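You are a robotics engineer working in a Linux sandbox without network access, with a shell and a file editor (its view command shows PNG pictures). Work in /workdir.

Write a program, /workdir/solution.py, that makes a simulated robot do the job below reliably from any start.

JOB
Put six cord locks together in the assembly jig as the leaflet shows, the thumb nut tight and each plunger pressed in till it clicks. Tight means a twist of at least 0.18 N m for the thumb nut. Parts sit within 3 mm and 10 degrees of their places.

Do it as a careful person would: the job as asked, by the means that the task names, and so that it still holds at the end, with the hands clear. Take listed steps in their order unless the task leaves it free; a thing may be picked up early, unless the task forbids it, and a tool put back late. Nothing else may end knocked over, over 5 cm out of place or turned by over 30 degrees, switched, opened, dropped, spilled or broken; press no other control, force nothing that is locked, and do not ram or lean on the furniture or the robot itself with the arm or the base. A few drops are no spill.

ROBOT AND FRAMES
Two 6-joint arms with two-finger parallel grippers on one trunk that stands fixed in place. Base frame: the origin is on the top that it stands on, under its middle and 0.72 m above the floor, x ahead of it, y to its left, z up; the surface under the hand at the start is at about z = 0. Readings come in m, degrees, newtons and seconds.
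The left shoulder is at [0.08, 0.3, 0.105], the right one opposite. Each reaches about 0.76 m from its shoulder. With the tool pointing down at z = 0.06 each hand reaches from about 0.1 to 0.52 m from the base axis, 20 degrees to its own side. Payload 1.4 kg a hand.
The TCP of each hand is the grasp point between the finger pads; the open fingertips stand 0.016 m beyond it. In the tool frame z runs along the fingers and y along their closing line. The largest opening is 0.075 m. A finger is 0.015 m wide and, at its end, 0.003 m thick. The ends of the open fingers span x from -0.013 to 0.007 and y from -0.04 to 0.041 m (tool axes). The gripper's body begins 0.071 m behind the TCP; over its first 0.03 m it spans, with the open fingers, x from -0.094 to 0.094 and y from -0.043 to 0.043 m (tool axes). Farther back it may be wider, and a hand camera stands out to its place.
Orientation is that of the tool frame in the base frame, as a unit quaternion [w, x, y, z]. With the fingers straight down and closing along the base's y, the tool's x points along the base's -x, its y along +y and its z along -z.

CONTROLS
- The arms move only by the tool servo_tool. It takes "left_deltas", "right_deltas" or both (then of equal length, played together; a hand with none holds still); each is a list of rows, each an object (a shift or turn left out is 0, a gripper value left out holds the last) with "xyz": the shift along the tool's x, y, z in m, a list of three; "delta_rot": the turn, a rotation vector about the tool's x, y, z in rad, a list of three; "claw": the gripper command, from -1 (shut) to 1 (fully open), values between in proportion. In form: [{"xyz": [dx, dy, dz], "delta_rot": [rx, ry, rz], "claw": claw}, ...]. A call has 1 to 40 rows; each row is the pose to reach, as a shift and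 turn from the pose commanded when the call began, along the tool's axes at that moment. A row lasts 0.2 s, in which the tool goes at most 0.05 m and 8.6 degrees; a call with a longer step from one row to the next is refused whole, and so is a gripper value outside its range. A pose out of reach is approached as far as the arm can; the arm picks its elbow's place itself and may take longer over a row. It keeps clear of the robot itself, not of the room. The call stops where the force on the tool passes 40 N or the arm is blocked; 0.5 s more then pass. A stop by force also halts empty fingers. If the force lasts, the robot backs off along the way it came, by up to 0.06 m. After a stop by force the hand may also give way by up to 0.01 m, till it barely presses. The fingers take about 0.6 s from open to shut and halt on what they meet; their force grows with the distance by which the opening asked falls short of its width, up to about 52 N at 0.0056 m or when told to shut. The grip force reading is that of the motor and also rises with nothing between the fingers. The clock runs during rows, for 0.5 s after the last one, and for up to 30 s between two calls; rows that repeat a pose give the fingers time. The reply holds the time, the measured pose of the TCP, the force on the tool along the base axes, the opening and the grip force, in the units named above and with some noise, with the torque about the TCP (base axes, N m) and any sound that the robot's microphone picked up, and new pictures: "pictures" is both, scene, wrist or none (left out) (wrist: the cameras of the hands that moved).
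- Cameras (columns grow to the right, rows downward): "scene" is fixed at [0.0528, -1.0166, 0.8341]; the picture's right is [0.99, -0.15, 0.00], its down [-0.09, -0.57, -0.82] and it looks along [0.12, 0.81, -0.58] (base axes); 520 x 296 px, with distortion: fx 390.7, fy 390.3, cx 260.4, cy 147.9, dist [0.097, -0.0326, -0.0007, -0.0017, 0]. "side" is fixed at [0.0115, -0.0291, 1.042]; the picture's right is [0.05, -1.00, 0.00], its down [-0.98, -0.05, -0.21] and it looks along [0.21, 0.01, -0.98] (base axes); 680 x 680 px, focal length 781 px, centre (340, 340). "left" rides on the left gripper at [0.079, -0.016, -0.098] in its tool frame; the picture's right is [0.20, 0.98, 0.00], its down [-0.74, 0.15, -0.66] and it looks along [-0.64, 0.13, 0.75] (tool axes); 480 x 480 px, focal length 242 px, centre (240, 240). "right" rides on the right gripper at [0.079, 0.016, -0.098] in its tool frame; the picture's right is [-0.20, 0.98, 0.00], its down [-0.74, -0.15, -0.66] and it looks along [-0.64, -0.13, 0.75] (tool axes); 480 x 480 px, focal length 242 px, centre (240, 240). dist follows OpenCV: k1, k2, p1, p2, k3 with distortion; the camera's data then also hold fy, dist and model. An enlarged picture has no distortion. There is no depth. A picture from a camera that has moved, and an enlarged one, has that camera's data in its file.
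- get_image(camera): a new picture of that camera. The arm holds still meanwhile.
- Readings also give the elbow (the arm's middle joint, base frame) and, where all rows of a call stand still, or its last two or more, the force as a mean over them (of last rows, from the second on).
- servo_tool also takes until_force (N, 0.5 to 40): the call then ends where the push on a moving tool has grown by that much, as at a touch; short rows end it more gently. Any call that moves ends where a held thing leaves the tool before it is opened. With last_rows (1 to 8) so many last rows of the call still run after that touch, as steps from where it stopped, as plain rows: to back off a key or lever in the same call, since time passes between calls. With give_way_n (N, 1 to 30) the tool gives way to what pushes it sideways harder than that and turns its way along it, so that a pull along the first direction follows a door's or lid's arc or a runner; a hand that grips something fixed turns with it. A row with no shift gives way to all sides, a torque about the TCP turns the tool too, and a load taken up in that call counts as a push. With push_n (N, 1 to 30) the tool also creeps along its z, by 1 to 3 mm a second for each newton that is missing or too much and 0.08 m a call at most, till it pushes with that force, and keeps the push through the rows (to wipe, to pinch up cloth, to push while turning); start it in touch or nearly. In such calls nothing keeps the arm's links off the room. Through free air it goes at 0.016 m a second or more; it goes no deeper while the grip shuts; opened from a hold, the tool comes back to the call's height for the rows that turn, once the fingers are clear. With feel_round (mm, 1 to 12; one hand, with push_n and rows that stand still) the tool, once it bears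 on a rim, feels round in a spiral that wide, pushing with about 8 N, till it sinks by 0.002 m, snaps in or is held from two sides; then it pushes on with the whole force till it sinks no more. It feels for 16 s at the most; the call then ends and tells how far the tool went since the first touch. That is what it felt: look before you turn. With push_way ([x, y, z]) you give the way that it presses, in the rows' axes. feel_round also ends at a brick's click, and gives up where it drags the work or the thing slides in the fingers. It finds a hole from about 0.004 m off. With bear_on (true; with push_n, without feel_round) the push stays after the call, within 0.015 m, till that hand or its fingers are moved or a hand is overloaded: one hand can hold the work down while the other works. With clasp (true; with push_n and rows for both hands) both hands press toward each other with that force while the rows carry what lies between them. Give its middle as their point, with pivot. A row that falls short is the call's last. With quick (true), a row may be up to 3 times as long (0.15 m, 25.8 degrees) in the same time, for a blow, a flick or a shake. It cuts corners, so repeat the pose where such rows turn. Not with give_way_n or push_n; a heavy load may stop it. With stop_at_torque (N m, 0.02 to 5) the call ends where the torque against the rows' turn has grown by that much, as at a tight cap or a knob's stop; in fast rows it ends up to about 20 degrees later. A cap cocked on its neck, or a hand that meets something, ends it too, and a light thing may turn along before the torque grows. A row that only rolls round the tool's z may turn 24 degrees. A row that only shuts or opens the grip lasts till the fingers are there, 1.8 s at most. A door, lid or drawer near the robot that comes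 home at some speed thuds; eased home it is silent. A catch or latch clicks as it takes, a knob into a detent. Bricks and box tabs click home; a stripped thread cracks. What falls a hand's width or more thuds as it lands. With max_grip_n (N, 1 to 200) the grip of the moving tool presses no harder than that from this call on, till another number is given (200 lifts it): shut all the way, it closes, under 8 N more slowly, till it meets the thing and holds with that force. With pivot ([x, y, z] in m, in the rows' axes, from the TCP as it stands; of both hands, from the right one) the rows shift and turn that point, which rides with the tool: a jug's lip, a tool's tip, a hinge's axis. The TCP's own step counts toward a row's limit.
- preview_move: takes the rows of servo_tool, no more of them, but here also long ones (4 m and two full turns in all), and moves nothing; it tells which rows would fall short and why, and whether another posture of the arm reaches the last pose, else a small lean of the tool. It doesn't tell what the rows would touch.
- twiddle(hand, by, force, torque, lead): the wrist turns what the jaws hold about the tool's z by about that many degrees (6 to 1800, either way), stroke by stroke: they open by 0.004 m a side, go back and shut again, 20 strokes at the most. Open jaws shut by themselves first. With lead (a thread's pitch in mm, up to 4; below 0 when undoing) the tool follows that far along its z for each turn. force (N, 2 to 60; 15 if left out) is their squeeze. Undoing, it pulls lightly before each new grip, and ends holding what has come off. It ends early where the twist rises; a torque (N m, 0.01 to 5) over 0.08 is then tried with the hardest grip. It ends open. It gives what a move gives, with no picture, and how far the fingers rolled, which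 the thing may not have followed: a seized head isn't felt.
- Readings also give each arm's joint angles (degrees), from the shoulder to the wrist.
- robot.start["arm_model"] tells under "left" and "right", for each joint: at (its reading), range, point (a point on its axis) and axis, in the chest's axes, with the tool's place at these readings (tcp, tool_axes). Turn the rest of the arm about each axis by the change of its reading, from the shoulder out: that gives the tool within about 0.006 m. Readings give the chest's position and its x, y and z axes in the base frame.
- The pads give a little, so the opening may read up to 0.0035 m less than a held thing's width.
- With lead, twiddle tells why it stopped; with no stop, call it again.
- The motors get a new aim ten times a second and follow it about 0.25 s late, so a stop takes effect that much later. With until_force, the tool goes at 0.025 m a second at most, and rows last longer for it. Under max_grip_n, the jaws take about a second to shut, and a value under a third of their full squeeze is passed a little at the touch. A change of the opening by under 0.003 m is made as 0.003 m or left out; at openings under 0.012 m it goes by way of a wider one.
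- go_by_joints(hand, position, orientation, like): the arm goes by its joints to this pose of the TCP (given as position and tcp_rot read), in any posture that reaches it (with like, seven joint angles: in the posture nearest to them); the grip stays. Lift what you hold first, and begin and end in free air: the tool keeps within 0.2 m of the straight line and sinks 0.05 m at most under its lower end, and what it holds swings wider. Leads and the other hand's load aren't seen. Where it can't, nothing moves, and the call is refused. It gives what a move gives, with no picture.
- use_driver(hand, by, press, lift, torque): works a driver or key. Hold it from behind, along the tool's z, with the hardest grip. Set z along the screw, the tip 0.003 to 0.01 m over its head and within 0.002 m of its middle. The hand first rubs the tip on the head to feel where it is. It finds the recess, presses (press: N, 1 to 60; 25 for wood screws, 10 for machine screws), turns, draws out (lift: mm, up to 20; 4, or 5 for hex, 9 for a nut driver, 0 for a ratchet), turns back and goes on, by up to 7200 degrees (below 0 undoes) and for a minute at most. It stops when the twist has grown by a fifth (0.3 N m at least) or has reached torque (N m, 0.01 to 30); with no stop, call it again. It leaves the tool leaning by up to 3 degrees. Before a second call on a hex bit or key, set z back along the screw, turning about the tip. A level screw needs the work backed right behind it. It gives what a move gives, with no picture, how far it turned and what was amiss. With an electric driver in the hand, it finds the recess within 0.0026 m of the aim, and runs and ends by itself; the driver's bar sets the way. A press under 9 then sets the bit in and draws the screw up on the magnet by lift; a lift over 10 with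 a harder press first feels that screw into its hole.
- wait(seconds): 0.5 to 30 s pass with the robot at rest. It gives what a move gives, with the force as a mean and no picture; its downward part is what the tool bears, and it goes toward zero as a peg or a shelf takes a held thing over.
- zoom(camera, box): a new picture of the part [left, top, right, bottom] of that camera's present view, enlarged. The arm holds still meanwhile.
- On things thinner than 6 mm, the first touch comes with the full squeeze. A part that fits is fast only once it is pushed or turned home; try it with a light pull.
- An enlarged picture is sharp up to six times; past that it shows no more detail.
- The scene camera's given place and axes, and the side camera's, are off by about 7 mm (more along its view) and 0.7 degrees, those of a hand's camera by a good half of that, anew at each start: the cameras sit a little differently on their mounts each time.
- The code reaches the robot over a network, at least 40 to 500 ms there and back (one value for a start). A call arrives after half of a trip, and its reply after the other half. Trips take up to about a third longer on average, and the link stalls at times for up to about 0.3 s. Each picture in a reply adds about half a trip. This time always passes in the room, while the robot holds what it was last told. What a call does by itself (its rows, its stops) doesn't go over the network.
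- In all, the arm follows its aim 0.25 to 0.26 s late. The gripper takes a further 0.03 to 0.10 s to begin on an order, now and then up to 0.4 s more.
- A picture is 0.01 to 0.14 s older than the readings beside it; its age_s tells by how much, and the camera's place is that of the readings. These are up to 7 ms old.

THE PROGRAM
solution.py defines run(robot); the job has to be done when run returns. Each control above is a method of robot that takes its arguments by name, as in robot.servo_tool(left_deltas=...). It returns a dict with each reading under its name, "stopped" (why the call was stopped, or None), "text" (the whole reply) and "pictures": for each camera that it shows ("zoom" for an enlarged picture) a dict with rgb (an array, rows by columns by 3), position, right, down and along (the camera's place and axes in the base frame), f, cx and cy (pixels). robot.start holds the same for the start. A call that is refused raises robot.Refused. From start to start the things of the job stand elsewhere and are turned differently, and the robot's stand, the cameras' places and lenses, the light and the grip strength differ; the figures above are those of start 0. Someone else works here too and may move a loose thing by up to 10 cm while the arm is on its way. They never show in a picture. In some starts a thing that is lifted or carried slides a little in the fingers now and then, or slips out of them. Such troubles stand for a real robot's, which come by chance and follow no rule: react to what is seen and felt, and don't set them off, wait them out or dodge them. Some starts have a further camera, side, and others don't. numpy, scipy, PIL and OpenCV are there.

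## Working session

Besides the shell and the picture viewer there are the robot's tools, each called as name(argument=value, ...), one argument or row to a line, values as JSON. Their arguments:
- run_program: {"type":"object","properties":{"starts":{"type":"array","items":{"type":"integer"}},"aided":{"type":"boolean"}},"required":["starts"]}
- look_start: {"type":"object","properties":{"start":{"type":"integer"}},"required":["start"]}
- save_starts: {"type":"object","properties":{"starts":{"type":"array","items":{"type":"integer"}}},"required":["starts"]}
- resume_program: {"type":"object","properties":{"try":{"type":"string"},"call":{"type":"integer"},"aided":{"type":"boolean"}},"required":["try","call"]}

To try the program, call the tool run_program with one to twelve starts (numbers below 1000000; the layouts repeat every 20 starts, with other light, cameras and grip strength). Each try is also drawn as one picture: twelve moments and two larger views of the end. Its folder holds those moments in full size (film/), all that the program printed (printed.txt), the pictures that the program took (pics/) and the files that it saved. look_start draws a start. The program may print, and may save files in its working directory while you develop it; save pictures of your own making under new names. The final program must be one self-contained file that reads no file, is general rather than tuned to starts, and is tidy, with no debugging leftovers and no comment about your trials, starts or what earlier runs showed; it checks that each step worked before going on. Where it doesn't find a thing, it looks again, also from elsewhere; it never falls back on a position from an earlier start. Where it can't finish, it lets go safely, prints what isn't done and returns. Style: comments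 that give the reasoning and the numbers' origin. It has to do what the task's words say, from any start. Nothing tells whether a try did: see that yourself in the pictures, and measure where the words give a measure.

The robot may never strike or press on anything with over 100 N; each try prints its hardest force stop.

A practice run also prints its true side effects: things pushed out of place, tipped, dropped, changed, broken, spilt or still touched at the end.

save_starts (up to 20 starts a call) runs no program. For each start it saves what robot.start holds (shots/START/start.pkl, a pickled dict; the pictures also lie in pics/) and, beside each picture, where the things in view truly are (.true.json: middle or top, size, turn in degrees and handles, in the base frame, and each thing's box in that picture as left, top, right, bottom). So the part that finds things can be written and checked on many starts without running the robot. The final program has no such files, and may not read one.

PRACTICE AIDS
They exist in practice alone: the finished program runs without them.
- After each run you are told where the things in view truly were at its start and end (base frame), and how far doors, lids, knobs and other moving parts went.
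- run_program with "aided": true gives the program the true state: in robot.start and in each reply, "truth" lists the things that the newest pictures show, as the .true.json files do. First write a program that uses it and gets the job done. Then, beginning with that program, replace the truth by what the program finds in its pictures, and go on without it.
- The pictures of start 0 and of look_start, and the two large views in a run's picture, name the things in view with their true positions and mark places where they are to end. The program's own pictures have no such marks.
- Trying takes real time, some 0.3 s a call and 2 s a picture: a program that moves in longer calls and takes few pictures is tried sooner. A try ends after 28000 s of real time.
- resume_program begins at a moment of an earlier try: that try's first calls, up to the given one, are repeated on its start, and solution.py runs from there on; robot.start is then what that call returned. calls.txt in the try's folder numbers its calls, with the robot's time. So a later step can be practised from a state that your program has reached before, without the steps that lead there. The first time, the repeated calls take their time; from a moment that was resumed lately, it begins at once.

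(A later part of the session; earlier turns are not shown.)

View /workdir/v/a.png

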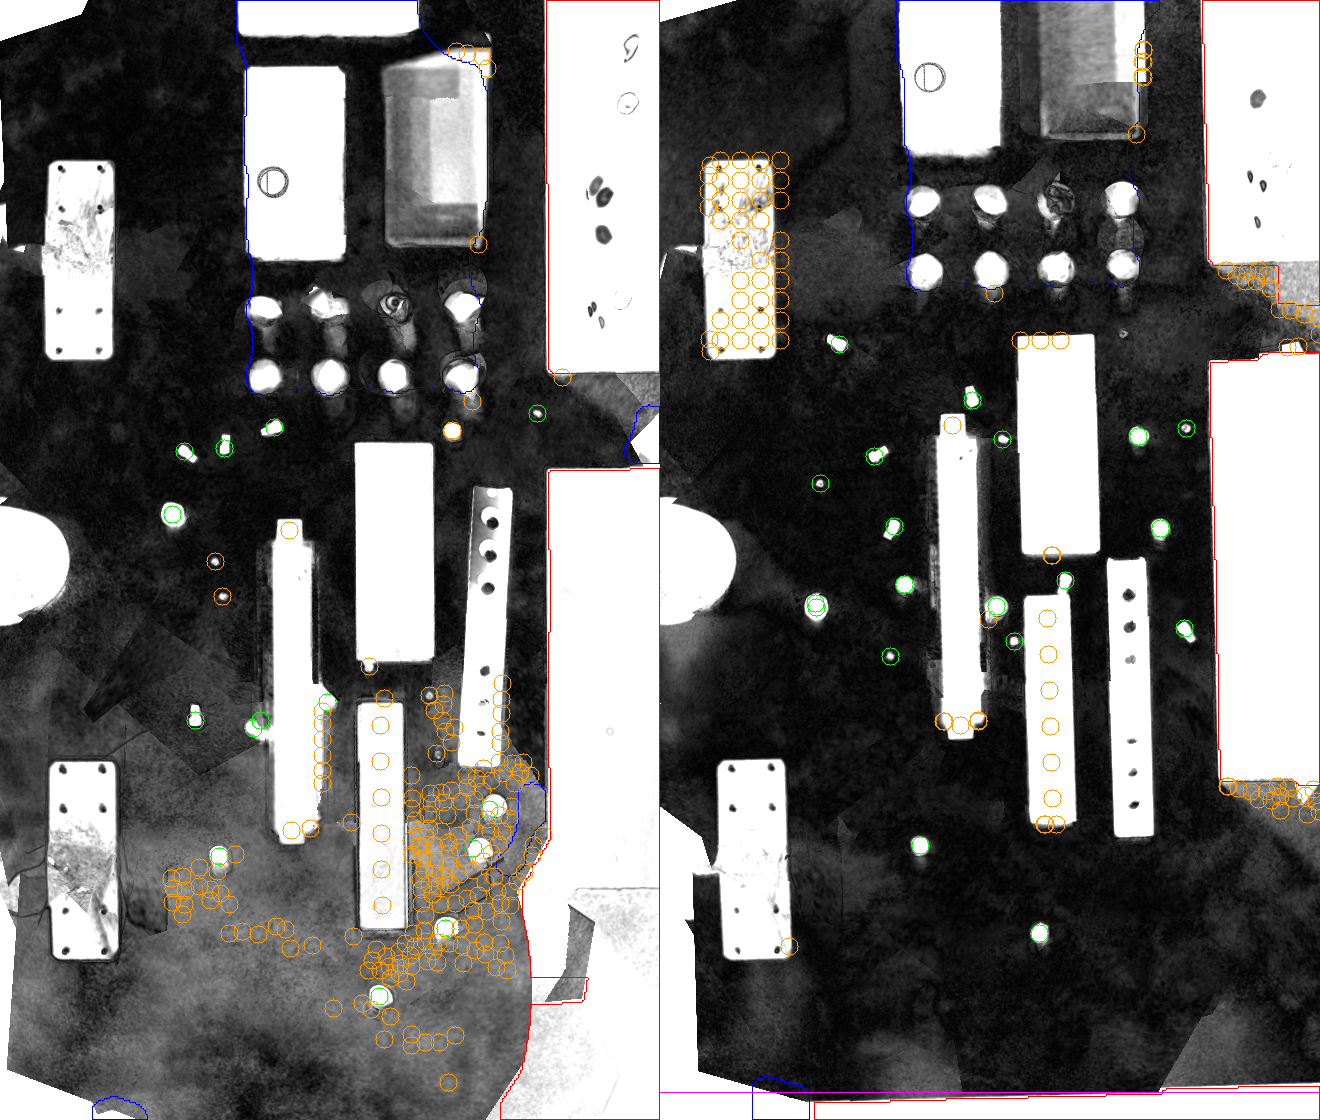

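```bash
cd /workdir && wc -l src/* && cat src/e_view.py
```

```text
    19 src/a_head.py
   125 src/b_geometry.py
    55 src/c_body.py
   210 src/d_arm.py
   103 src/e_view.py
   239 src/f_calib.py
   116 src/g_shapes.py
   246 src/h_parts.py
   219 src/i_scene.py
   274 src/j_plan.py
   186 src/k_bench.py
   220 src/l_hands.py
   331 src/m_job.py
  2343 total
# ---------------------------------------------------------------------------------------------
# Pictures
# ---------------------------------------------------------------------------------------------

BENCH_TINT = np.array([-.24, -.13])     # log(red / green), log(blue / green) of the green mat


def smooth(image, sigma):
    return cv2.GaussianBlur(image.astype(np.float32), (0, 0), sigma)


def ramp(values, none, full):
    return np.clip((values - none) / (full - none), 0, 1)


def disc(radius):
    return cv2.getStructuringElement(cv2.MORPH_ELLIPSE, (2 * int(radius) + 1,) * 2)


def sample(image, pixels, border=cv2.BORDER_CONSTANT):
    """The image's values at any array of (column, row); zero outside it."""
    count = pixels.size // 2
    table = np.zeros((count // 512 + 1, 512, 2), np.float32)    # remap wants a small picture
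    table.reshape(-1, 2)[:count] = np.clip(pixels.reshape(-1, 2), -9, 9000)
    values = cv2.remap(np.asarray(image, np.float32), table, None, cv2.INTER_LINEAR, borderMode=border)
    return values.reshape((-1,) + image.shape[2:])[:count].reshape(pixels.shape[:-1] + image.shape[2:])


def steepest_rise(image, pixels, normals, reach):
    """Along each normal, within reach: how far off the image rises fastest, and how fast."""
    offsets = np.arange(-reach - 2.5, reach + 2.6, .5)
    profiles = sample(image, pixels[:, None] + normals[:, None] * offsets[:, None])
    slopes = 2 * gaussian_filter1d(profiles, 1.5, order=1, axis=1)[:, 4:-4]
    best = slopes[:, 1:-1].argmax(1) + 1
    before, peak, after = (slopes[np.arange(len(best)), best + k] for k in (-1, 0, 1))
    summit = np.clip(.25 * (before - after) / np.minimum(before - 2 * peak + after, -1e-9), -.5, .5)
    return offsets[4 + best] + summit, peak * (peak >= np.maximum(before, after))


def solve(misfits, start, expected, spread, rounds=3):
    """Least squares with a prior. Misfits come in units of their noise; large ones count less."""
    steps = np.diag(spread) * 1e-3
    misfit = misfits(start)
    slopes = np.array([misfits(start + step) - misfit for step in steps]).T / 1e-3
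    change = np.zeros(len(start))
    for _ in range(rounds):
        weighted = slopes.T / (1 + (misfit + slopes @ change) ** 2 / 4)
        change = -np.linalg.solve(weighted @ slopes + np.eye(len(start)),
                                  weighted @ misfit + (start - expected) / spread)
    return start + change * spread


class View:
    """A picture of a hand camera, with the posture in which it was taken."""

    def __init__(self, arm, picture):
        self.arm, self.gap = arm, arm.gap
        self.rgb = np.ascontiguousarray(picture['rgb'], np.uint8)
        self.focal, self.centre = picture['f'], np.array([picture['cx'], picture['cy']]) - .5
        axes = Rotation.from_matrix(np.c_[picture['right'], picture['down'], picture['along']])
        given = pose(axes.as_matrix(), np.array(picture['position']) * 1000)
        self.joints = backward(inverse(arm.foot) @ given @ inverse(arm.given_mount))
        self.place()

    def place(self, yaw_play=0):
        self.tool = self.arm.tool_at(self.joints + np.r_[yaw_play, np.zeros(5)])
        self.camera = self.tool @ self.arm.mount()

    def pixels(self, points):
        seen = (points - origin(self.camera)) @ self.camera[:3, :3]
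        return self.focal * seen[..., :2] / np.maximum(seen[..., 2:], 5) + self.centre

    def scale(self, points):
        """Pixels per mm at these points."""
        return self.focal / np.maximum((points - origin(self.camera)) @ self.camera[:3, 2], 5)

    def normals(self, points, tangents):
        """In the picture: to the right of the way along an edge, outward for anticlockwise rims."""
        along = unit(self.pixels(points + tangents * .1) - self.pixels(points))
        return np.stack([-along[..., 1], along[..., 0]], -1)

    def open_part(self, margin):
        """1 where the picture shows the room, 0 within so many mm of the camera's own hand."""
        mask = np.zeros(self.rgb.shape[:2], np.uint8)
        mask[3:-3, 3:-3] = 1
        balls = np.vstack([fingers(self.gap), palm() + [0, 0, 0, 2]])
        centres = carry(self.tool, balls[:, :3])
        sight = unit(centres - origin(self.camera))
        across = unit(np.cross(sight, self.camera[:3, 0]))
        angles = np.arange(12)[:, None, None] * 30 * DEG
        rims = np.cos(angles) * across + np.sin(angles) * np.cross(sight, across)
        for outline in self.pixels(centres + rims * (balls[:, 3:] + margin)).swapaxes(0, 1):
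            cv2.fillConvexPoly(mask, outline.round().astype(np.int32), 0)
        return mask

    def tints(self, sigma=.7):
        """Redness, blueness and brightness, all as logarithms and relative to the bench mat."""
        logs = np.log(smooth(self.rgb, sigma) + np.float32([3.9, 5, 4.4]))   # black counts as mat
        tints = np.dstack([logs[..., ::2] - logs[..., 1:2], logs[..., 1]])
        few = tints[::4, ::4].reshape(-1, 3)
        bench = few[(abs(few[:, :2] - BENCH_TINT) < .125).all(1) & (few[:, 2] > np.log(40))]
        usual = np.median(bench, 0) if len(bench) > 200 else np.r_[BENCH_TINT, np.log(100)]
        return cv2.split(tints - usual.astype(np.float32))
```

```bash
cd /workdir && cat src/m_job.py
```

```text
# ---------------------------------------------------------------------------------------------
# The job
# ---------------------------------------------------------------------------------------------

MOUTH = SEAT + COLLAR       # the height of a seated ball's socket
KNURL = 38                  # fingertips at this height hold the nut all its way down the stud
# Where each kind of part is let go over its place: the yaws that fit, and heights with their costs.
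RELEASES = {BALL: ((90, 270), ((SEAT + .5, 0), (SEAT + 3, 2))),
            BAR: ((0, 180), ((BAR_TOP, 0),)),
            NUT: (range(0, 360, 15), ((STUD_TIP - 7, 0),)),
            SPRING: (range(90, 450, 15), ((MOUTH + .5, 0), (MOUTH + 2.5, 2))),
            PLUNGER: ((90, 270), ((MOUTH - 6, 0),))}
RESTS = {BALL: SEAT, BAR: BAR_TOP, NUT: STUD_TIP - 7, SPRING: SEAT - 3, PLUNGER: MOUTH - 6}
PATIENCE = 16       # so many things may go wrong before the next part is done


class Job(Bench):
    def __init__(self, robot):
        super().__init__(robot)
        self.luck = np.random.default_rng(0)
        self.checks = {BALL: self.ball_sits, BAR: self.bar_sits, NUT: self.nut_sits,
                       SPRING: self.spring_sits, PLUNGER: self.plunger_sits}
        self.fasteners = {NUT: self.screw_down, PLUNGER: self.press_in}

    def do(self):
        patience, fewest = 3, np.inf
        while left := len(self.left_to_do()):
            if self.scene and left < fewest:
                patience, fewest = PATIENCE, left
            try:
                self.step()
                note('CHECKPOINT', self)
            except Trouble as trouble:
                note('TROUBLE', trouble)
                patience -= trouble.gravity
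                if patience <= 0:
                    raise
                print(f'Having another go: {trouble}.')

    def step(self):
        """Works on the first thing in the leaflet that isn't done."""
        if not self.scene:
            self.get_bearings()
            return
        verb, shape, station = self.left_to_do()[0]
        if verb == 'fasten':
            self.fasten(self.fitted(shape)[station])
        elif shape is not BAR or all(map(self.still_sits, self.fitted(BALL).values())):
            self.bring(shape)

    # -- the books --

    def parts(self, shape):
        return [part for part in self.scene.parts if part.shape is shape] if self.scene else []

    def loose(self, shape):
        return [part for part in self.parts(shape) if not part.fitted]

    def fitted(self, shape):
        return {part.station: part for part in self.parts(shape) if part.fitted}

    def vacant(self, shape):
        return [station for station in PLACES[shape] if station not in self.fitted(shape)]

    def left_to_do(self):
        return ([('fasten', shape, station) for shape in self.fasteners
                 for station, part in self.fitted(shape).items() if not part.fast]
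                + [('fit', shape, station) for shape in PLACES for station in self.vacant(shape)])

    def seat(self, shape, station):
        return self.scene.jig @ flat(0, station, RELEASES[shape][0][0] * DEG, RESTS[shape])

    def has_arrived(self, part, station):
        """Whatever went before, only a look decides whether a part is in its place."""
        with suppress(Trouble):
            if self.checks[part.shape](self.seat(part.shape, station), part):
                part.place, part.station = self.seat(part.shape, station), station
                return True
        return False

    def still_sits(self, part):
        with suppress(Trouble):
            if self.has_arrived(part, part.station) or part.shape is PLUNGER and self.stand_up(part):
                return True
        part.station = None
        self.find_again(part)
        raise Trouble(f'a {part.shape.name} has left its place')

    # -- getting parts to the jig --

    def next_part(self, shape):
        if not self.loose(shape):
            self.comb()
        if not self.loose(shape):
            raise Trouble(f'no {shape.name} is to be found', PATIENCE / 2)
        return min(self.loose(shape), key=lambda part: 1000 * (part.failures // 2)
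                   + min(length(part.middle - origin(arm.tool)) for arm in self.arms))

    def plan(self, part):
        """The next move toward the nearest vacant place; after failures others count too."""
        jig, (yaws, heights) = self.scene.jig, RELEASES[part.shape]
        strays = [other.middle for other in self.scene.parts if not other.fitted and other is not part]
        places = sorted(self.vacant(part.shape), key=lambda y: length(carry(jig, y * Y)[0] - part.middle)
                        + 1000 * any(length((carry(jig, y * Y)[0] - stray)[:2]) < 18 for stray in strays))
        goals = [(jig @ flat(0, y, yaw * DEG, z), cost)
                 for y in places[:1 + int(part.failures)] for yaw in yaws for z, cost in heights]
        for _ in range(8):
            move = Transfer(self.scene, self.arms, part, goals, self.luck).plan()
            note('move', part.shape.name, part.middle, move.cost, move.arm.hand, move.last, part.place[2, :3])
            self.make_way_for(move.arm)
            ends = move.arm.joints_for(np.array([part.place, move.release]) @ move.grip)
            if all(map(move.arm.allows_posture, ends)):
                return move
        raise Trouble(f"the robot's body is in the way of the {part.shape.name}")

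    def bring(self, shape):
        """Makes one move with one part, and finds out where that has left it."""
        part, hand = self.next_part(shape), None
        try:
            hand = Carry(self, part, self.plan(part))
            hand.pick()
            if hand.move.last:
                hand.insert()
            else:
                hand.set_down()
        except Trouble:
            part.failures += 1
            if hand:
                with suppress(Trouble):
                    hand.give_up()
                self.account_for(hand)
            else:
                self.find_again(part)
            raise
        part.failures += 1 if hand.move.last else .25
        self.account_for(hand)
        if not part.fitted and (hand.move.last or part.failures > 4):
            raise Trouble(f"the {shape.name} hasn't stayed as it was put")

    def account_for(self, hand):
        part = hand.part
        station = round((inverse(self.scene.jig) @ hand.move.release)[1, 3])
        if hand.move.last and hand.picked_at is not None and self.has_arrived(part, station):
            part.fast = part.shape is PLUNGER and hand.arm.heard_click
            return
        self.find_again(part)
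        # A spring that slipped may have dropped into any socket.
        if part.shape is SPRING and SPRING in self.missing():
            if any(self.has_arrived(part, station) for station in self.vacant(SPRING)):
                self.scene.parts.append(part)

    # -- checking that a part sits in its place --

    def stand_over(self, point, part, yaws=range(0, 360, 30)):
        """Brings a hand upright over a point of the jig, best with its camera looking along it.
        Returns the arm and the pose in which its fingertips would be at the point."""
        yaws, choices = np.array(yaws) * DEG, []
        tools = flat(*point[:2], yaw_of(self.scene.jig) + yaws, point[2] + TIP) @ TOOL_DOWN
        for arm in self.arms:
            costs = (hand_cost(self.scene, self.scene.solids([part]), arm, tools, 0 * yaws)
                     + 6 * abs(np.cos(yaws)) + abs(arm.joints_for(tools) - arm.joints).max(1))
            choices += [(cost, arm, tool) for cost, tool in zip(costs, tools) if np.isfinite(cost)]
        for _, arm, tool in sorted(choices, key=lambda choice: choice[0])[:4]:
            with suppress(Trouble):
                self.travel(arm, arm.joints_for(raised(tool, 14)), 36)
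                return arm, tool
        raise Trouble(f'no hand gets over the {part.shape.name}')

    def jig_view(self, arm, point):
        """A close-up of a point on the jig, set right by the jig's rims."""
        correction = self.calibration.locate(arm.view())
        view = arm.close_up(point, 42)
        view.camera = correction @ view.camera
        return view

    def measure(self, arm, shape, place, reach):
        """How far a part in the jig is from a pose (a vector; infinite if it isn't seen), and how far
        turned. The jig holds it sideways, so what the picture leaves open is put down to its height."""
        view = self.jig_view(arm, carry(place, shape.middle)[0])
        found = match(view, shape, [place], reach, .3)[0][1]
        share, found = refine(view, shape, found, [10, 10, 20] if shape is BALL else [.01] * 3, .3)
        note('measure', share, origin(found) - origin(place), rotation_vector(found @ inverse(place)) / DEG, view=(view, shape, found))
        return (np.where(share > .4, origin(found) - origin(place), np.inf),
                length(rotation_vector(found @ inverse(place))))

    def ball_sits(self, seat, ball):
        def looks_right(arm):
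            off, turned = self.measure(arm, BALL, seat, 5)
            return length(off) < 2.5 and turned < 8 * DEG

        return (looks_right(self.stand_over(origin(seat) + COLLAR * Z, ball)[0])
                or any(looks_right(self.face(origin(seat), unit(Z + way * seat[:3, 1]))) for way in (.6, -.6)))

    def bar_sits(self, seat, bar):
        view = self.stand_over(origin(seat) + 16 * Z, bar)[0].view()
        self.calibration.locate(view)
        share, found = refine(view, BAR, seat, [2, 2, 2], 1)
        note('bar', share, carry(found - seat, np.outer(PINS, Y)).ravel(), view=(view, BAR, found))
        return share > .4 and length(carry(found - seat, np.outer(PINS, Y))).max() < 3

    def nut_sits(self, seat, nut):
        """On the stud at any height, from just started to tight."""
        arm, _ = self.stand_over(origin(seat) + 16 * Z, nut)
        off, _ = self.measure(arm, NUT, raised(seat, -3), 7)
        return length(off[:2]) < 2 and abs(off[2]) < 6

    def spring_sits(self, seat, _):
        for side in (Z, unit(Z + .2 * seat[:3, 0]), unit(Z - .2 * seat[:3, 0])):
            mouth = origin(at_height(seat, MOUTH))
            view = self.jig_view(self.face(mouth, side), mouth)
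            note('socket', coil_contrast(view, at_height(seat, SEAT)), view=(view, BALL, at_height(seat, SEAT)))
            if coil_contrast(view, at_height(seat, SEAT)) > .15:
                return True
        return False

    def plunger_sits(self, seat, plunger):
        top = origin(seat) + PLUNGER_LENGTH * Z
        view = self.jig_view(self.stand_over(top, plunger)[0], top - 5 * Z)
        height, contrast = head_height(view, seat)
        note('head', height, contrast, view=(view, PLUNGER, at_height(seat, height)))
        return contrast > .3 and 19 < height < MOUTH - 2.5

    # -- fastening --

    def fasten(self, part):
        try:
            self.fasteners[part.shape](part)
        finally:
            self.still_sits(part)

    def stroke(self, arm, nut):
        """Postures round the stud, clockwise from above, as far as the wrist and the room allow."""
        joints = arm.joints_for(self.scene.jig @ flat(0, 0, np.arange(0, 360, 7.5) * DEG, KNURL + TIP) @ TOOL_DOWN)
        joints = joints[np.argsort(-joints[:, 5])]
        room = arm_room(self.scene, self.scene.solids([nut]), arm, joints, 36)
        blocked = (joint_room(joints) < 5 * DEG) | (room < 12)
        return max(np.split(joints, np.flatnonzero(blocked)), key=len)[1:]

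    def screw_down(self, nut):
        """Runs the nut down with a light grip, which slips once it seats, and then tightens it."""
        arm = max(self.arms, key=lambda arm: len(self.stroke(arm, nut)) - length(origin(arm.tool) - nut.middle) / 50)
        stroke = self.stroke(arm, nut)

        def grip_anew(squeeze):
            arm.set_fingers(36)
            arm.follow(stroke[abs(stroke[:, 5] - arm.joints[5]).argmin()::-1])
            arm.settle(arm.tool_at(stroke[0]), .8)
            arm.set_fingers(0, squeeze)
            if not 22 < arm.gap < 28:
                raise Trouble("the thumb nut isn't on its stud")

        def runs_freely():
            grip_anew(14)
            for piece in np.array_split(stroke[1:], 2):
                arm.send(piece, stop_at_torque=.1)
                note('stroke', arm.twist, arm.gap, arm.stopped)
                if arm.stopped or arm.twist > .16:
                    return False
            return True

        def tightens():
            """The reading holds up to 0.12 N m of the joint's friction, so 0.38 leaves a margin over 0.18."""
            grip_anew(45)
            twists = []
            for joints in np.linspace(stroke[0], stroke[8], 25)[1:]:
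                arm.send(joints[None])
                twists.append(arm.twist)
                note('tight', arm.joints[5] / DEG, twists[-1])
                if sum(twists[-2:]) / 2 > .38:
                    return True
            return False

        self.travel(arm, arm.joints_for(raised(arm.tool_at(stroke[0]), HOVER)), 36, without=[nut])
        arm.reach(arm.tool_at(stroke[0]))
        try:
            if not any(not runs_freely() and tightens() for _ in range(16)):
                raise Trouble("the thumb nut doesn't get tight")
        finally:
            arm.set_fingers(36)
            arm.reach(raised(arm.tool, HOVER))
        nut.place = at_height(nut.place, BAR_TOP)
        if self.measure(arm, NUT, nut.place, 5)[0][2] > 3:
            raise Trouble("the thumb nut isn't down on the bar")
        nut.fast = True

    def press_in(self, plunger):
        """Presses on a plunger with the shut fingertips, a little harder each time, till it clicks.
        It lets off if the plunger leans away, before its ball can roll over."""
        arm, tool = self.stand_over(origin(plunger.place) + PLUNGER_LENGTH * Z, plunger)
        arm.set_fingers(0, 20)
        tool = inverse(self.calibration.locate(arm.view())) @ tool
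        arm.settle(raised(tool, 5), 1)
        arm.heard_click, aim = False, raised(tool, -3)
        for force in range(0, 37, 3):
            joints = arm.joints_for(aim)
            arm.send((joints - force * give_under_push(joints))[None])
            drift = carry(arm.tool - tool, TIP * Z)[0] * [1, 1, 0]
            note('press', force, carry(arm.tool - tool, TIP * Z)[0], arm.force, arm.heard_click)
            if arm.heard_click or arm.stopped or length(drift) > 3.5:
                break
            aim = shift(-drift) @ aim
        arm.send(arm.joints_for(np.array([tool, raised(tool, 14)])))
        plunger.fast = arm.heard_click
        if not plunger.fast:
            raise Trouble("the plunger hasn't clicked", 2)

    def stand_up(self, plunger):
        """A ball that has rolled in its pocket comes upright when its plunger is pinched both ways.
        Tells whether the fingers felt the plunger's head."""
        for yaws in ([90, 270], [0, 180]):
            arm, tool = self.stand_over(origin(at_height(plunger.place, PIN_TIP)), plunger, yaws)
            arm.reach(tool)
            arm.set_fingers(0, 45)
            note('pinch', arm.gap, origin(arm.tool) - origin(tool))
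            felt = 10 < arm.gap < 13
            arm.set_fingers(36)
            arm.reach(raised(tool, HOVER))
        return felt


def run(robot):
    job = Job(robot)
    try:
        job.do()
        print('All six cord locks are put together.')
    except Trouble as trouble:
        left = [f'{verb} the {shape.name} {station} mm along the jig' for verb, shape, station in job.left_to_do()]
        print(f"Stopped: {trouble}. Still to do: {', '.join(left)}.")
    for arm in job.arms:
        with suppress(Trouble):
            job.park(arm)
```

```bash
cd /workdir && cat src/k_bench.py src/i_scene.py
```

```text
# ---------------------------------------------------------------------------------------------
# Looking round the bench
# ---------------------------------------------------------------------------------------------

# Postures of the left arm (the right one mirrors them) from which its half of the bench is seen
# from several sides. In them and between them it stays 95 mm above the bench and off the stands.
SURVEY = np.array([
    [8, -30, 38, -14, 20, -60], [-42, -10, 34, -6, 28, -74], [-4, -24, 36, -8, 26, -80],
    [-10, 22, 4, -24, 36, -90], [-42, 20, 0, -10, 42, -106], [-56, 40, -38, -6, 8, -52],
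    [-74, -2, 24, -8, 10, -54], [-68, -27, 27, -14, 4, 100], [-18, -22, 38, -14, -20, 62],
    [4, -12, 40, -44, -42, 108], [-58, -4, 22, -26, -18, 94], [-34, 38, -38, -6, -8, 110],
    [2, 24, -6, -10, -40, 88], [12, 18, -2, -14, -14, 80]]) * DEG


def find_bar(views):
    blue = top_view(views, map(blueness, views), map_points(2, BAR_HEIGHT))
    score, *place = best_rectangle(blue, 1 - blue, 2, *np.ptp(BAR.points, axis=0)[:2])
    if score < .2:
        raise Trouble("the keeper bar isn't to be seen")
    return flat(*place, BAR_HEIGHT)


class Bench:
    """The two arms and what they know of the bench. One arm works while the other is parked."""

    def __init__(self, robot):
        self.robot = robot
        self.arms = [Arm(robot, hand) for hand in SIDE]
        self.calibration = self.scene = None
        self.surveys = 0
        self.stains = np.zeros(MAP_SIZE[::-1], bool)    # patches that turned out to be no part

    def make_way_for(self, arm):
        for other in self.arms:
            if other is not arm:
                self.park(other)

    def travel(self, arm, joints, gap=None, load=NO_LOAD, without=()):
        """The fingers make the way at the narrower of their present gap and the new one."""
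        self.make_way_for(arm)
        if gap and gap < arm.gap - 3:
            arm.set_fingers(gap)
        arm.follow(plan_way(self.scene, self.scene.solids(without), arm, joints, arm.gap, load), gap)

    def park(self, arm):
        parked = PARKED * arm.mirror
        if abs(arm.joints - parked).max() > 4 * DEG:
            arm.follow(plan_way(self.scene, self.scene.solids(), arm, parked, arm.gap)
                       if self.scene else joint_steps(arm.joints, parked))

    def survey(self, fingertips=None):
        """Pictures of the whole bench. Close-ups of the fingertips go into a dict, if one is given."""
        views = []
        self.surveys += 1       # each takes its close-ups from other postures than the last
        for arm in self.arms:
            self.make_way_for(None)
            for count, joints in enumerate(SURVEY * arm.mirror):
                arm.follow(joint_steps(arm.joints, joints), WIDEST, pictures='wrist')
                views.append(View(arm, arm.reply['pictures'][arm.hand]))
                if fingertips is not None and count % 2 == self.surveys % 2:
                    for side, mark in TIP_MARKS.items():
                        column, row = (views[-1].pixels(carry(views[-1].tool, mark))[0] - 40).round()
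                        box = [int(edge) for edge in (column, row, column + 80, row + 80)]
                        fingertips.setdefault((arm, side), []).append(arm.view(box))
            arm.follow(joint_steps(arm.joints, PARKED * arm.mirror))
        return views

    def get_bearings(self):
        fingertips = {}
        views = self.survey(fingertips)
        note('SURVEY', self, views, fingertips)
        self.calibration = Calibration(self.arms, views, fingertips)
        self.calibration.fit()
        scene = Scene(self.calibration.fixtures)
        scene.parts.append(Part(BAR, find_bar(views)))
        scene.map_tall_things(views)
        self.scene = scene
        self.search(views, origin(self.arms[1].tool))
        if self.missing():      # it may have been moved meanwhile
            self.search(self.survey(), origin(scene.jig))

    def face(self, point, side):
        """Turns a hand's camera on a point, as nearly as can be from that side. Returns the arm."""
        for arm in self.arms:
            camera = arm.tool @ arm.mount()
            x, y, z = carry(inverse(camera), point)[0]
            in_picture = abs(x) < .8 * z and -.8 * z < y < -.28 * z     # clear above the fingers
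            if in_picture and sight_cost(self.scene, camera[None], point, side)[0] < 10:
                return arm
        arm, joints = plan_look(self.scene, self.arms, point, side)
        self.travel(arm, joints, WIDEST)
        return arm

    def look(self, point, side=None):
        return self.face(point, side).close_up(point, 46)

    def look_round(self, point):
        views = []
        for side in (None, *unit(np.array([[-1, 1, 1.2], [1, 1, 1.2], [1, -1, 1.2], [-1, -1, 1.2]]))):
            with suppress(Trouble):
                views.append(self.look(point, side))
        return views

    def missing(self):
        return [shape for shape, places in PLACES.items()
                if sum(part.shape is shape for part in self.scene.parts) < len(places)]

    def inspect(self, point, reach=12):
        """Looks closely for a missing part near a point, notes it, and tells whether it was there."""
        scene, floor = self.scene, self.scene.floor(point)
        try:    # on the keeper bar, a dark part stands out from the holes only when seen aslant
            view = self.look(np.r_[point[:2], floor + 7], unit(Z + .6 * scene.jig[:3, 1]) if floor > POST_TOP else None)
        except Trouble:
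            return False
        shape, place, share = recognise(view, point, floor, WAYS_TO_LIE, reach, scene.credible)
        if shape and scene.floor(Part(shape, place).middle) != floor:
            point = Part(shape, place).middle
            shape, place, share = recognise(view, point, scene.floor(point), [shape], reach, scene.credible)
        if shape is BALL and BALL in self.missing() and (share < .7 or tilt_of(place) > DEG):
            views = self.look_round(origin(place)) or [view]
            place = rolled_ball(views, origin(place))
            note('rolled', origin(place), tilt_of(place) / DEG, self.robot.near('ball', origin(place)), views=(views, BALL, place))
        note('inspect', point, floor, shape and (shape.name, Part(shape, place).middle, tilt_of(place) // DEG, round(share, 2)), view=(view, shape, place))
        if shape in self.missing():
            part = Part(shape, scene.off_walls(shape, place))
            if all(length((part.middle - other.middle)[:2]) > 6
                   for other in scene.parts if other.shape is part.shape):
                scene.parts.append(part)
                return True
        return False

    def inspect_all(self, spots):
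        for spot in spots:
            if self.missing():
                self.inspect(spot)

    def unexplained(self, marked):
        """Points in the marked patches (a 1 mm map) that no known thing accounts for."""
        points, left = map_points(1, 0)[marked], np.zeros(marked.shape, np.uint8)
        left[marked] = beside(self.scene.solids(), points).min(1) > 2.5
        depth = smooth(cv2.distanceTransform(left, cv2.DIST_L2, 5), 1)
        return map_points(1, 0)[(depth > 1.3) & (depth == cv2.dilate(depth, disc(9)))]

    def inspect_patches(self, marked, at):
        """Goes from patch to patch, one arm's side first, as long as parts are missing."""
        marked = marked & ~self.stains
        while self.missing() and len(spots := self.unexplained(marked)):
            at = min(spots, key=lambda spot: length(spot - at) + 300 * (spot[1] * at[1] < 0))
            apart = length(map_points(1, 0) - at)
            marked &= apart > 8
            if not self.inspect(at, 10):
                self.stains |= apart < 10

    def search(self, views, near, everywhere=False):
        """Finds what is missing, the clearest patches first. Steel doesn't show from afar on pale
        things, so the tray's pockets and the jig's tabs are looked at from close by."""
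        scene, points = self.scene, map_points(1, 4)
        unlike = least_unlike_mat(views, points) * (length(points) > 58) * (points[..., 0] > 10)
        scene.parts = [part for part in scene.parts if part.fitted or part.shape is BAR
                       or unlike[length(points - part.middle * [1, 1, 0]) < 6].max(initial=0) > .06]
        if BAR in self.missing():
            scene.parts.append(Part(BAR, find_bar(views)))
        unlike[unlike > .95] = 0
        aside = scene.off_tall_things(points)
        x, y = points[..., 0], points[..., 1]
        likely = everywhere | (x < 540) & ((x > 118) | (abs(abs(y) - 300) > 125))   # off the arms' plates
        self.inspect_patches((unlike > .085) & (aside > 20) & likely, near)
        self.inspect_all(carry(scene.fixtures['ball tray'], np.outer(TRAY_POCKETS, Y)))
        self.inspect_all(carry(scene.jig, [[0, -150, 0], [0, 150, 0]]))
        self.inspect_patches((unlike > .07) & (aside > 3) & likely, near)

    def comb(self):
        """The last resort: a new search, then close-ups all over the jig, the trays and the bar."""
        self.stains[:] = False
        self.search(self.survey(), origin(self.scene.jig), everywhere=True)
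        spots = map_points(20, 0).reshape(-1, 3)
        solids = self.scene.solids([part for part in self.scene.parts if part.shape is not BAR])
        self.inspect_all(spots[beside(solids, spots).min(1) < 12])

    def find_again(self, part):
        """Looks for a part that was set down or lost: where it should be, then everywhere."""
        self.scene.parts.remove(part)
        if part.shape is BAR or not self.inspect(part.middle, 14):
            self.search(self.survey(), part.middle)
        if part.shape not in self.missing():
            self.scene.parts[-1].failures = part.failures
# ---------------------------------------------------------------------------------------------
# What stands where, and how much room an arm has
# ---------------------------------------------------------------------------------------------

MAST = np.vstack([beads([0, 0, 0], [0, 0, 40], 54), beads([0, 0, 100], [0, 0, 600], 24)])
SURELY_CLEAR = 18       # of the robot itself, in the scale of body_room
TUBE_HEIGHT = 74        # the sample tubes are 66 mm high, and nothing else near them is higher
LEAFLET_LEAN = .44      # mm back for each mm up; the stands lean a little more than that


def solid(place, half_x, half_y, corner, top):
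    """An upright block with round corners, as one row of numbers."""
    return np.r_[origin(place)[:2], yaw_of(place), half_x, half_y, corner, top]


def beside(solids, points):
    """The level distance from each point to each block; negative inside."""
    return level_distance(np.atleast_2d(solids).T, points[..., :1], points[..., 1:2])


def level_distance(blocks, x, y):
    middle_x, middle_y, yaw, half_x, half_y, corner, _ = blocks
    dx, dy = x - middle_x, y - middle_y
    u = abs(dx * np.cos(yaw) + dy * np.sin(yaw)) - half_x + corner
    v = abs(dy * np.cos(yaw) - dx * np.sin(yaw)) - half_y + corner
    return np.hypot(np.maximum(u, 0), np.maximum(v, 0)) + np.minimum(np.maximum(u, v), 0) - corner


def solid_around(points):
    (x, y), size, angle = cv2.minAreaRect(points[:, :2].astype(np.float32))
    half = np.array(size) / 2
    blocks = [solid(flat(x, y, angle * DEG), *half, share * half.min(), points[:, 2].max())
              for share in (1, .5, 0)]
    return next(block for block in blocks if beside(block, points).max() < .8)


def distance_field(occupied):
    """For each cell of 2 mm, how far it is outside the occupied cells (negative inside)."""
    out, within = (cv2.distanceTransform(m.astype(np.uint8), cv2.DIST_L2, 5) for m in (~occupied, occupied))
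    return np.clip(2 * (out - within), -99, 99)


class Part:
    def __init__(self, shape, place):
        self.shape, self.place = shape, place
        self.station = None     # where along the jig it sits as the leaflet wants it
        self.fast = False       # tight, or clicked in
        self.failures = 0

    @property
    def fitted(self):
        return self.station is not None

    @property
    def place(self):
        return self._place

    @place.setter
    def place(self, place):
        self._place, self.middle = place, carry(place, self.shape.middle)[0]
        self.solids = [solid_around(carry(place, hull)) for hull in self.shape.hulls]


class Scene:
    def __init__(self, fixtures):
        self.fixtures, self.parts = fixtures, []
        self.tubes = self.walls = self.side_wall = None
        self.daring = 0     # how much of the margin to the stands is given up for the present move

    @property
    def jig(self):
        return self.fixtures['jig']

    def solids(self, without=()):
        """The jig with its tabs, posts, pins and stud, the trays, the arms' plates, the parts."""
        rows = [solid(self.fixtures[name], width / 2, long / 2, 0, top)
                for name, (width, long, top) in FIXTURES.items()]
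        on_jig = [(0, 10, 10, 10, POST_TOP), (0, 3, 3, 3, STUD_TIP)]
        for end in (-1, 1):
            on_jig += [(128 * end, 6.5, 6.5, 6.5, POST_TOP), (128 * end, 3, 3, 3, PIN_TIP),
                       (150 * end, 12, 10, 0, 5), (150 * end, 5, 5, 5, 8)]
            rows.append(solid(flat(60, 300 * end, 0), 35, 101, 0, 5))
        rows += [solid(self.jig @ shift(y * Y), *rest) for y, *rest in on_jig]
        return np.array(rows + [s for part in self.parts if part not in without for s in part.solids])

    def floor(self, point):
        """The height of what a loose part would rest on there. None fits within 2 mm of a wall."""
        solids = self.solids([part for part in self.parts if part.shape is not BAR])
        top = solids[beside(solids, point) < 2, 6].max(initial=0)
        for name, places, depth in (('jig', POCKETS, SEAT - FOOT_DROP), ('ball tray', TRAY_POCKETS, 5)):
            pockets = carry(self.fixtures[name], np.outer(places, Y))
            if top < POST_TOP and length(pockets[:, :2] - point[:2]).min() < 9:
                return depth
        return top

    def credible(self, view, shape, place):
        """Whether this can be a loose part: it is none of those in the jig, nor a dark socket."""
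        middle, eye = carry(place, shape.middle)[0], origin(view.camera)
        ends = carry(place, [0 * Z, PLUNGER_LENGTH * Z])
        behind = ends + (ends - eye) * (ends[:, 2:] - BAR_TOP) / (eye[2] - ends[:, 2:])
        return not any(part.shape is shape and length((part.middle - middle)[:2]) < 6
                       or part.shape is BALL and shape is PLUNGER and length((behind - part.middle)[:, :2]).max() < 9
                       for part in self.parts if part.fitted)

    def off_walls(self, shape, place):
        """A pose that reaches into a fixture's side is a little wrong: this moves it out."""
        middle, points = carry(place, shape.middle), carry(place, shape.points)
        for block in self.solids([part for part in self.parts if part.shape is not BAR]):
            depth = -beside(block, points[points[:, 2] < block[6] - 1]).min(initial=0)
            if 0 < depth < 3 and beside(block, middle) > 0:
                way = beside(block, middle + np.eye(3)) - beside(block, middle - np.eye(3))
                place = shift(depth * unit(way[:, 0])) @ place
        return place

    def map_tall_things(self, views):
        """What hides the mat from every view, at the bench and 50 mm above it, is that high."""
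        points = map_points(2, 0)
        unknown = (beside(self.solids(), points).min(-1) > 2) & (points[..., 0] > 60)
        feet, heads = ((unknown & (least_unlike_mat(views, points + z * Z) > .1)).astype(np.uint8)
                       for z in (2, 50))
        # Wide patches that run off the far side of the map are the leaflets' stands.
        wide = cv2.morphologyEx(feet, cv2.MORPH_OPEN, np.ones((17, 17)))
        _, labels = cv2.connectedComponents(wide)
        walls = np.isin(labels, labels[:, -1][labels[:, -1] > 0])
        self.walls = distance_field(np.logical_or.accumulate(walls, axis=1))
        heads &= cv2.dilate(feet & (self.walls > 4), disc(8)) & (self.walls > 4)
        tall = cv2.morphologyEx(heads, cv2.MORPH_OPEN, disc(6)) | wide & (self.walls > 4)
        # Green and clear things stand among them too, so the gaps between them count as taken.
        self.tubes = distance_field(cv2.morphologyEx(tall, cv2.MORPH_CLOSE, disc(30)) > 0)
        # On the left the mat ends at a wall, which may run 3 degrees askew.
        x, y = np.meshgrid(np.arange(100, 451, 50.), np.arange(400, 900, 2.))
        beyond = (least_unlike_mat(views, np.dstack([x, y, 0 * x])) > .1).astype(np.uint8)
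        self.side_wall = np.percentile(y[cv2.erode(beyond, np.ones((21, 1))).argmax(0), 0], 75) - 20 - 10

    def off_tall_things(self, points):
        cells = (points[..., :2] - MAP_CORNER) / 2
        mapped = sample(np.minimum(self.tubes, self.walls), cells, cv2.BORDER_REPLICATE)
        return np.minimum(mapped, self.side_wall - points[..., 1])

    def free_spots(self, solids, feet):
        """A dozen well separated places with the most bare bench around them, in easy reach."""
        points = map_points(10, 0).reshape(-1, 3)
        out = np.min([length(points - foot) for foot in feet], 0)
        points = points[(out > 170) & (out < 420) & (points[:, 0] > 110) & (abs(points[:, 1]) < 420)]
        free = np.min([beside(solids, points).min(1), self.off_tall_things(points) - 30,
                       length(points) - 100], 0)
        spots = []
        while len(spots) < 12 and free.max() > 18:
            spots.append(points[free.argmax()])
            free[length(points - spots[-1]) < 85] = 0
        return np.array(spots)

    def room(self, balls, solids):
        """How far each set of balls stays off everything. Heights are surer than level places,
        and touching a top does no harm, so a gap above something counts threefold."""
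        x, y, z, radius = balls.reshape(-1, 4).T.astype(np.float32, order='C')
        low = z - radius

        def off(field, x):
            cells = (np.stack([x, y], -1) - MAP_CORNER) / 2
            return sample(field, cells, cv2.BORDER_REPLICATE) - radius - 4

        tubes = np.maximum(off(self.tubes, x), low - TUBE_HEIGHT)
        stands = off(self.walls, x - LEAFLET_LEAN * z) + np.minimum(self.daring, .6 * radius)
        gaps = np.min([tubes, stands, self.side_wall - y - radius, 6 * (low - radius / 6)], 0)
        near = np.flatnonzero(low < solids[:, 6].max() + 5)
        blocks = solids.astype(np.float32)[:, :, None]
        span = np.hypot(blocks[:, 3], blocks[:, 4]) + 15 + radius[near]
        block, ball = np.nonzero((low[near] < blocks[:, 6] + 5) & (abs(x[near] - blocks[:, 0]) < span)
                                 & (abs(y[near] - blocks[:, 1]) < span))
        blocks, ball = blocks[block, :, 0].T, near[ball]
        level, above = level_distance(blocks, x[ball], y[ball]), z[ball] - blocks[6]
        gap = np.hypot(np.maximum(level, 0), np.maximum(above, 0)) + np.minimum(np.maximum(level, above), 0)
        np.minimum.at(gaps, ball, np.maximum(gap - radius[ball], 3 * (above - radius[ball])))
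        return np.minimum(gaps.reshape(balls.shape[:-1]).min(-1), 15)

    def sight_room(self, point, cameras):
        """How far each camera's line of sight to a point stays off what stands around it."""
        line = point + unit(origin(cameras) - point)[..., None, :] * np.r_[0:40:3, 40:100:8][:, None]
        solids = self.solids()
        return self.room(np.concatenate([line, np.ones(line.shape[:-1] + (1,))], -1),
                         solids[beside(solids, point) > 0])


def least_unlike_mat(views, points):
    """For each point, the least that any view there differs from the mat, by its colour or by being
    far darker than a shadow; 1 if unseen."""
    least = np.ones(points.shape[:-1], np.float32)
    for view in views:
        near = length(points - origin(view.camera)) < 420
        red, blue, light = view.tints()
        darkness = ramp(cv2.morphologyEx(light, cv2.MORPH_CLOSE, np.ones((41, 41))) - light, .5, 4)
        likeness = np.maximum(1 - np.hypot(red, blue) - darkness, .1) * view.open_part(3)
        least[near] = np.minimum(least[near], 1 - sample(likeness, view.pixels(points[near])))
    return least


def arm_balls(arm, joints):
    """The palm, the camera's stalk, the wrist with the forearm, and the upper arm with its foot."""
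    links = [arm.foot @ link for link in link_poses(joints)]
    tool = links[5] @ TOOL_AT_ZERO
    return (moved(tool, np.vstack([palm(), [-20, 0, -20, 30]])), moved(tool, camera_stalk(arm.side)),
            np.concatenate([moved(links[3], WRIST), moved(links[2], FOREARM)], -2),
            np.concatenate([moved(links[0], UPPER_ARM[:2]), moved(links[1], UPPER_ARM[2:])], -2))


def body_room(arm, joints):
    """Room to the robot itself. preview_move shows that the robot keeps its palm up to 50 mm off
    its upper arm and 20 mm off the mast; the gaps are scaled so that 10 is mostly enough."""
    hand, camera, forearm, upper_arm = arm_balls(arm, joints)
    other = np.vstack(arm_balls(arm, PARKED * arm.mirror)) * [1, -1, 1, 1]
    moving = np.concatenate([hand[..., ::2, :], camera[..., -1:, :], forearm], -2)
    room = np.min([(separation(hand, upper_arm) - 10) / 4, separation(camera, upper_arm) + 3,
                   separation(moving, MAST) / 2.5, separation(moving, other[::2]) - 25], 0)
    for refused in arm.refused:
        room[(room <= SURELY_CLEAR) & (abs(joints - refused).max(-1) < 12 * DEG)] = 0
    for bump in arm.bumps:
        room[abs(joints - bump)[..., :3].max(-1) < 4 * DEG] = 0
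    return room
```

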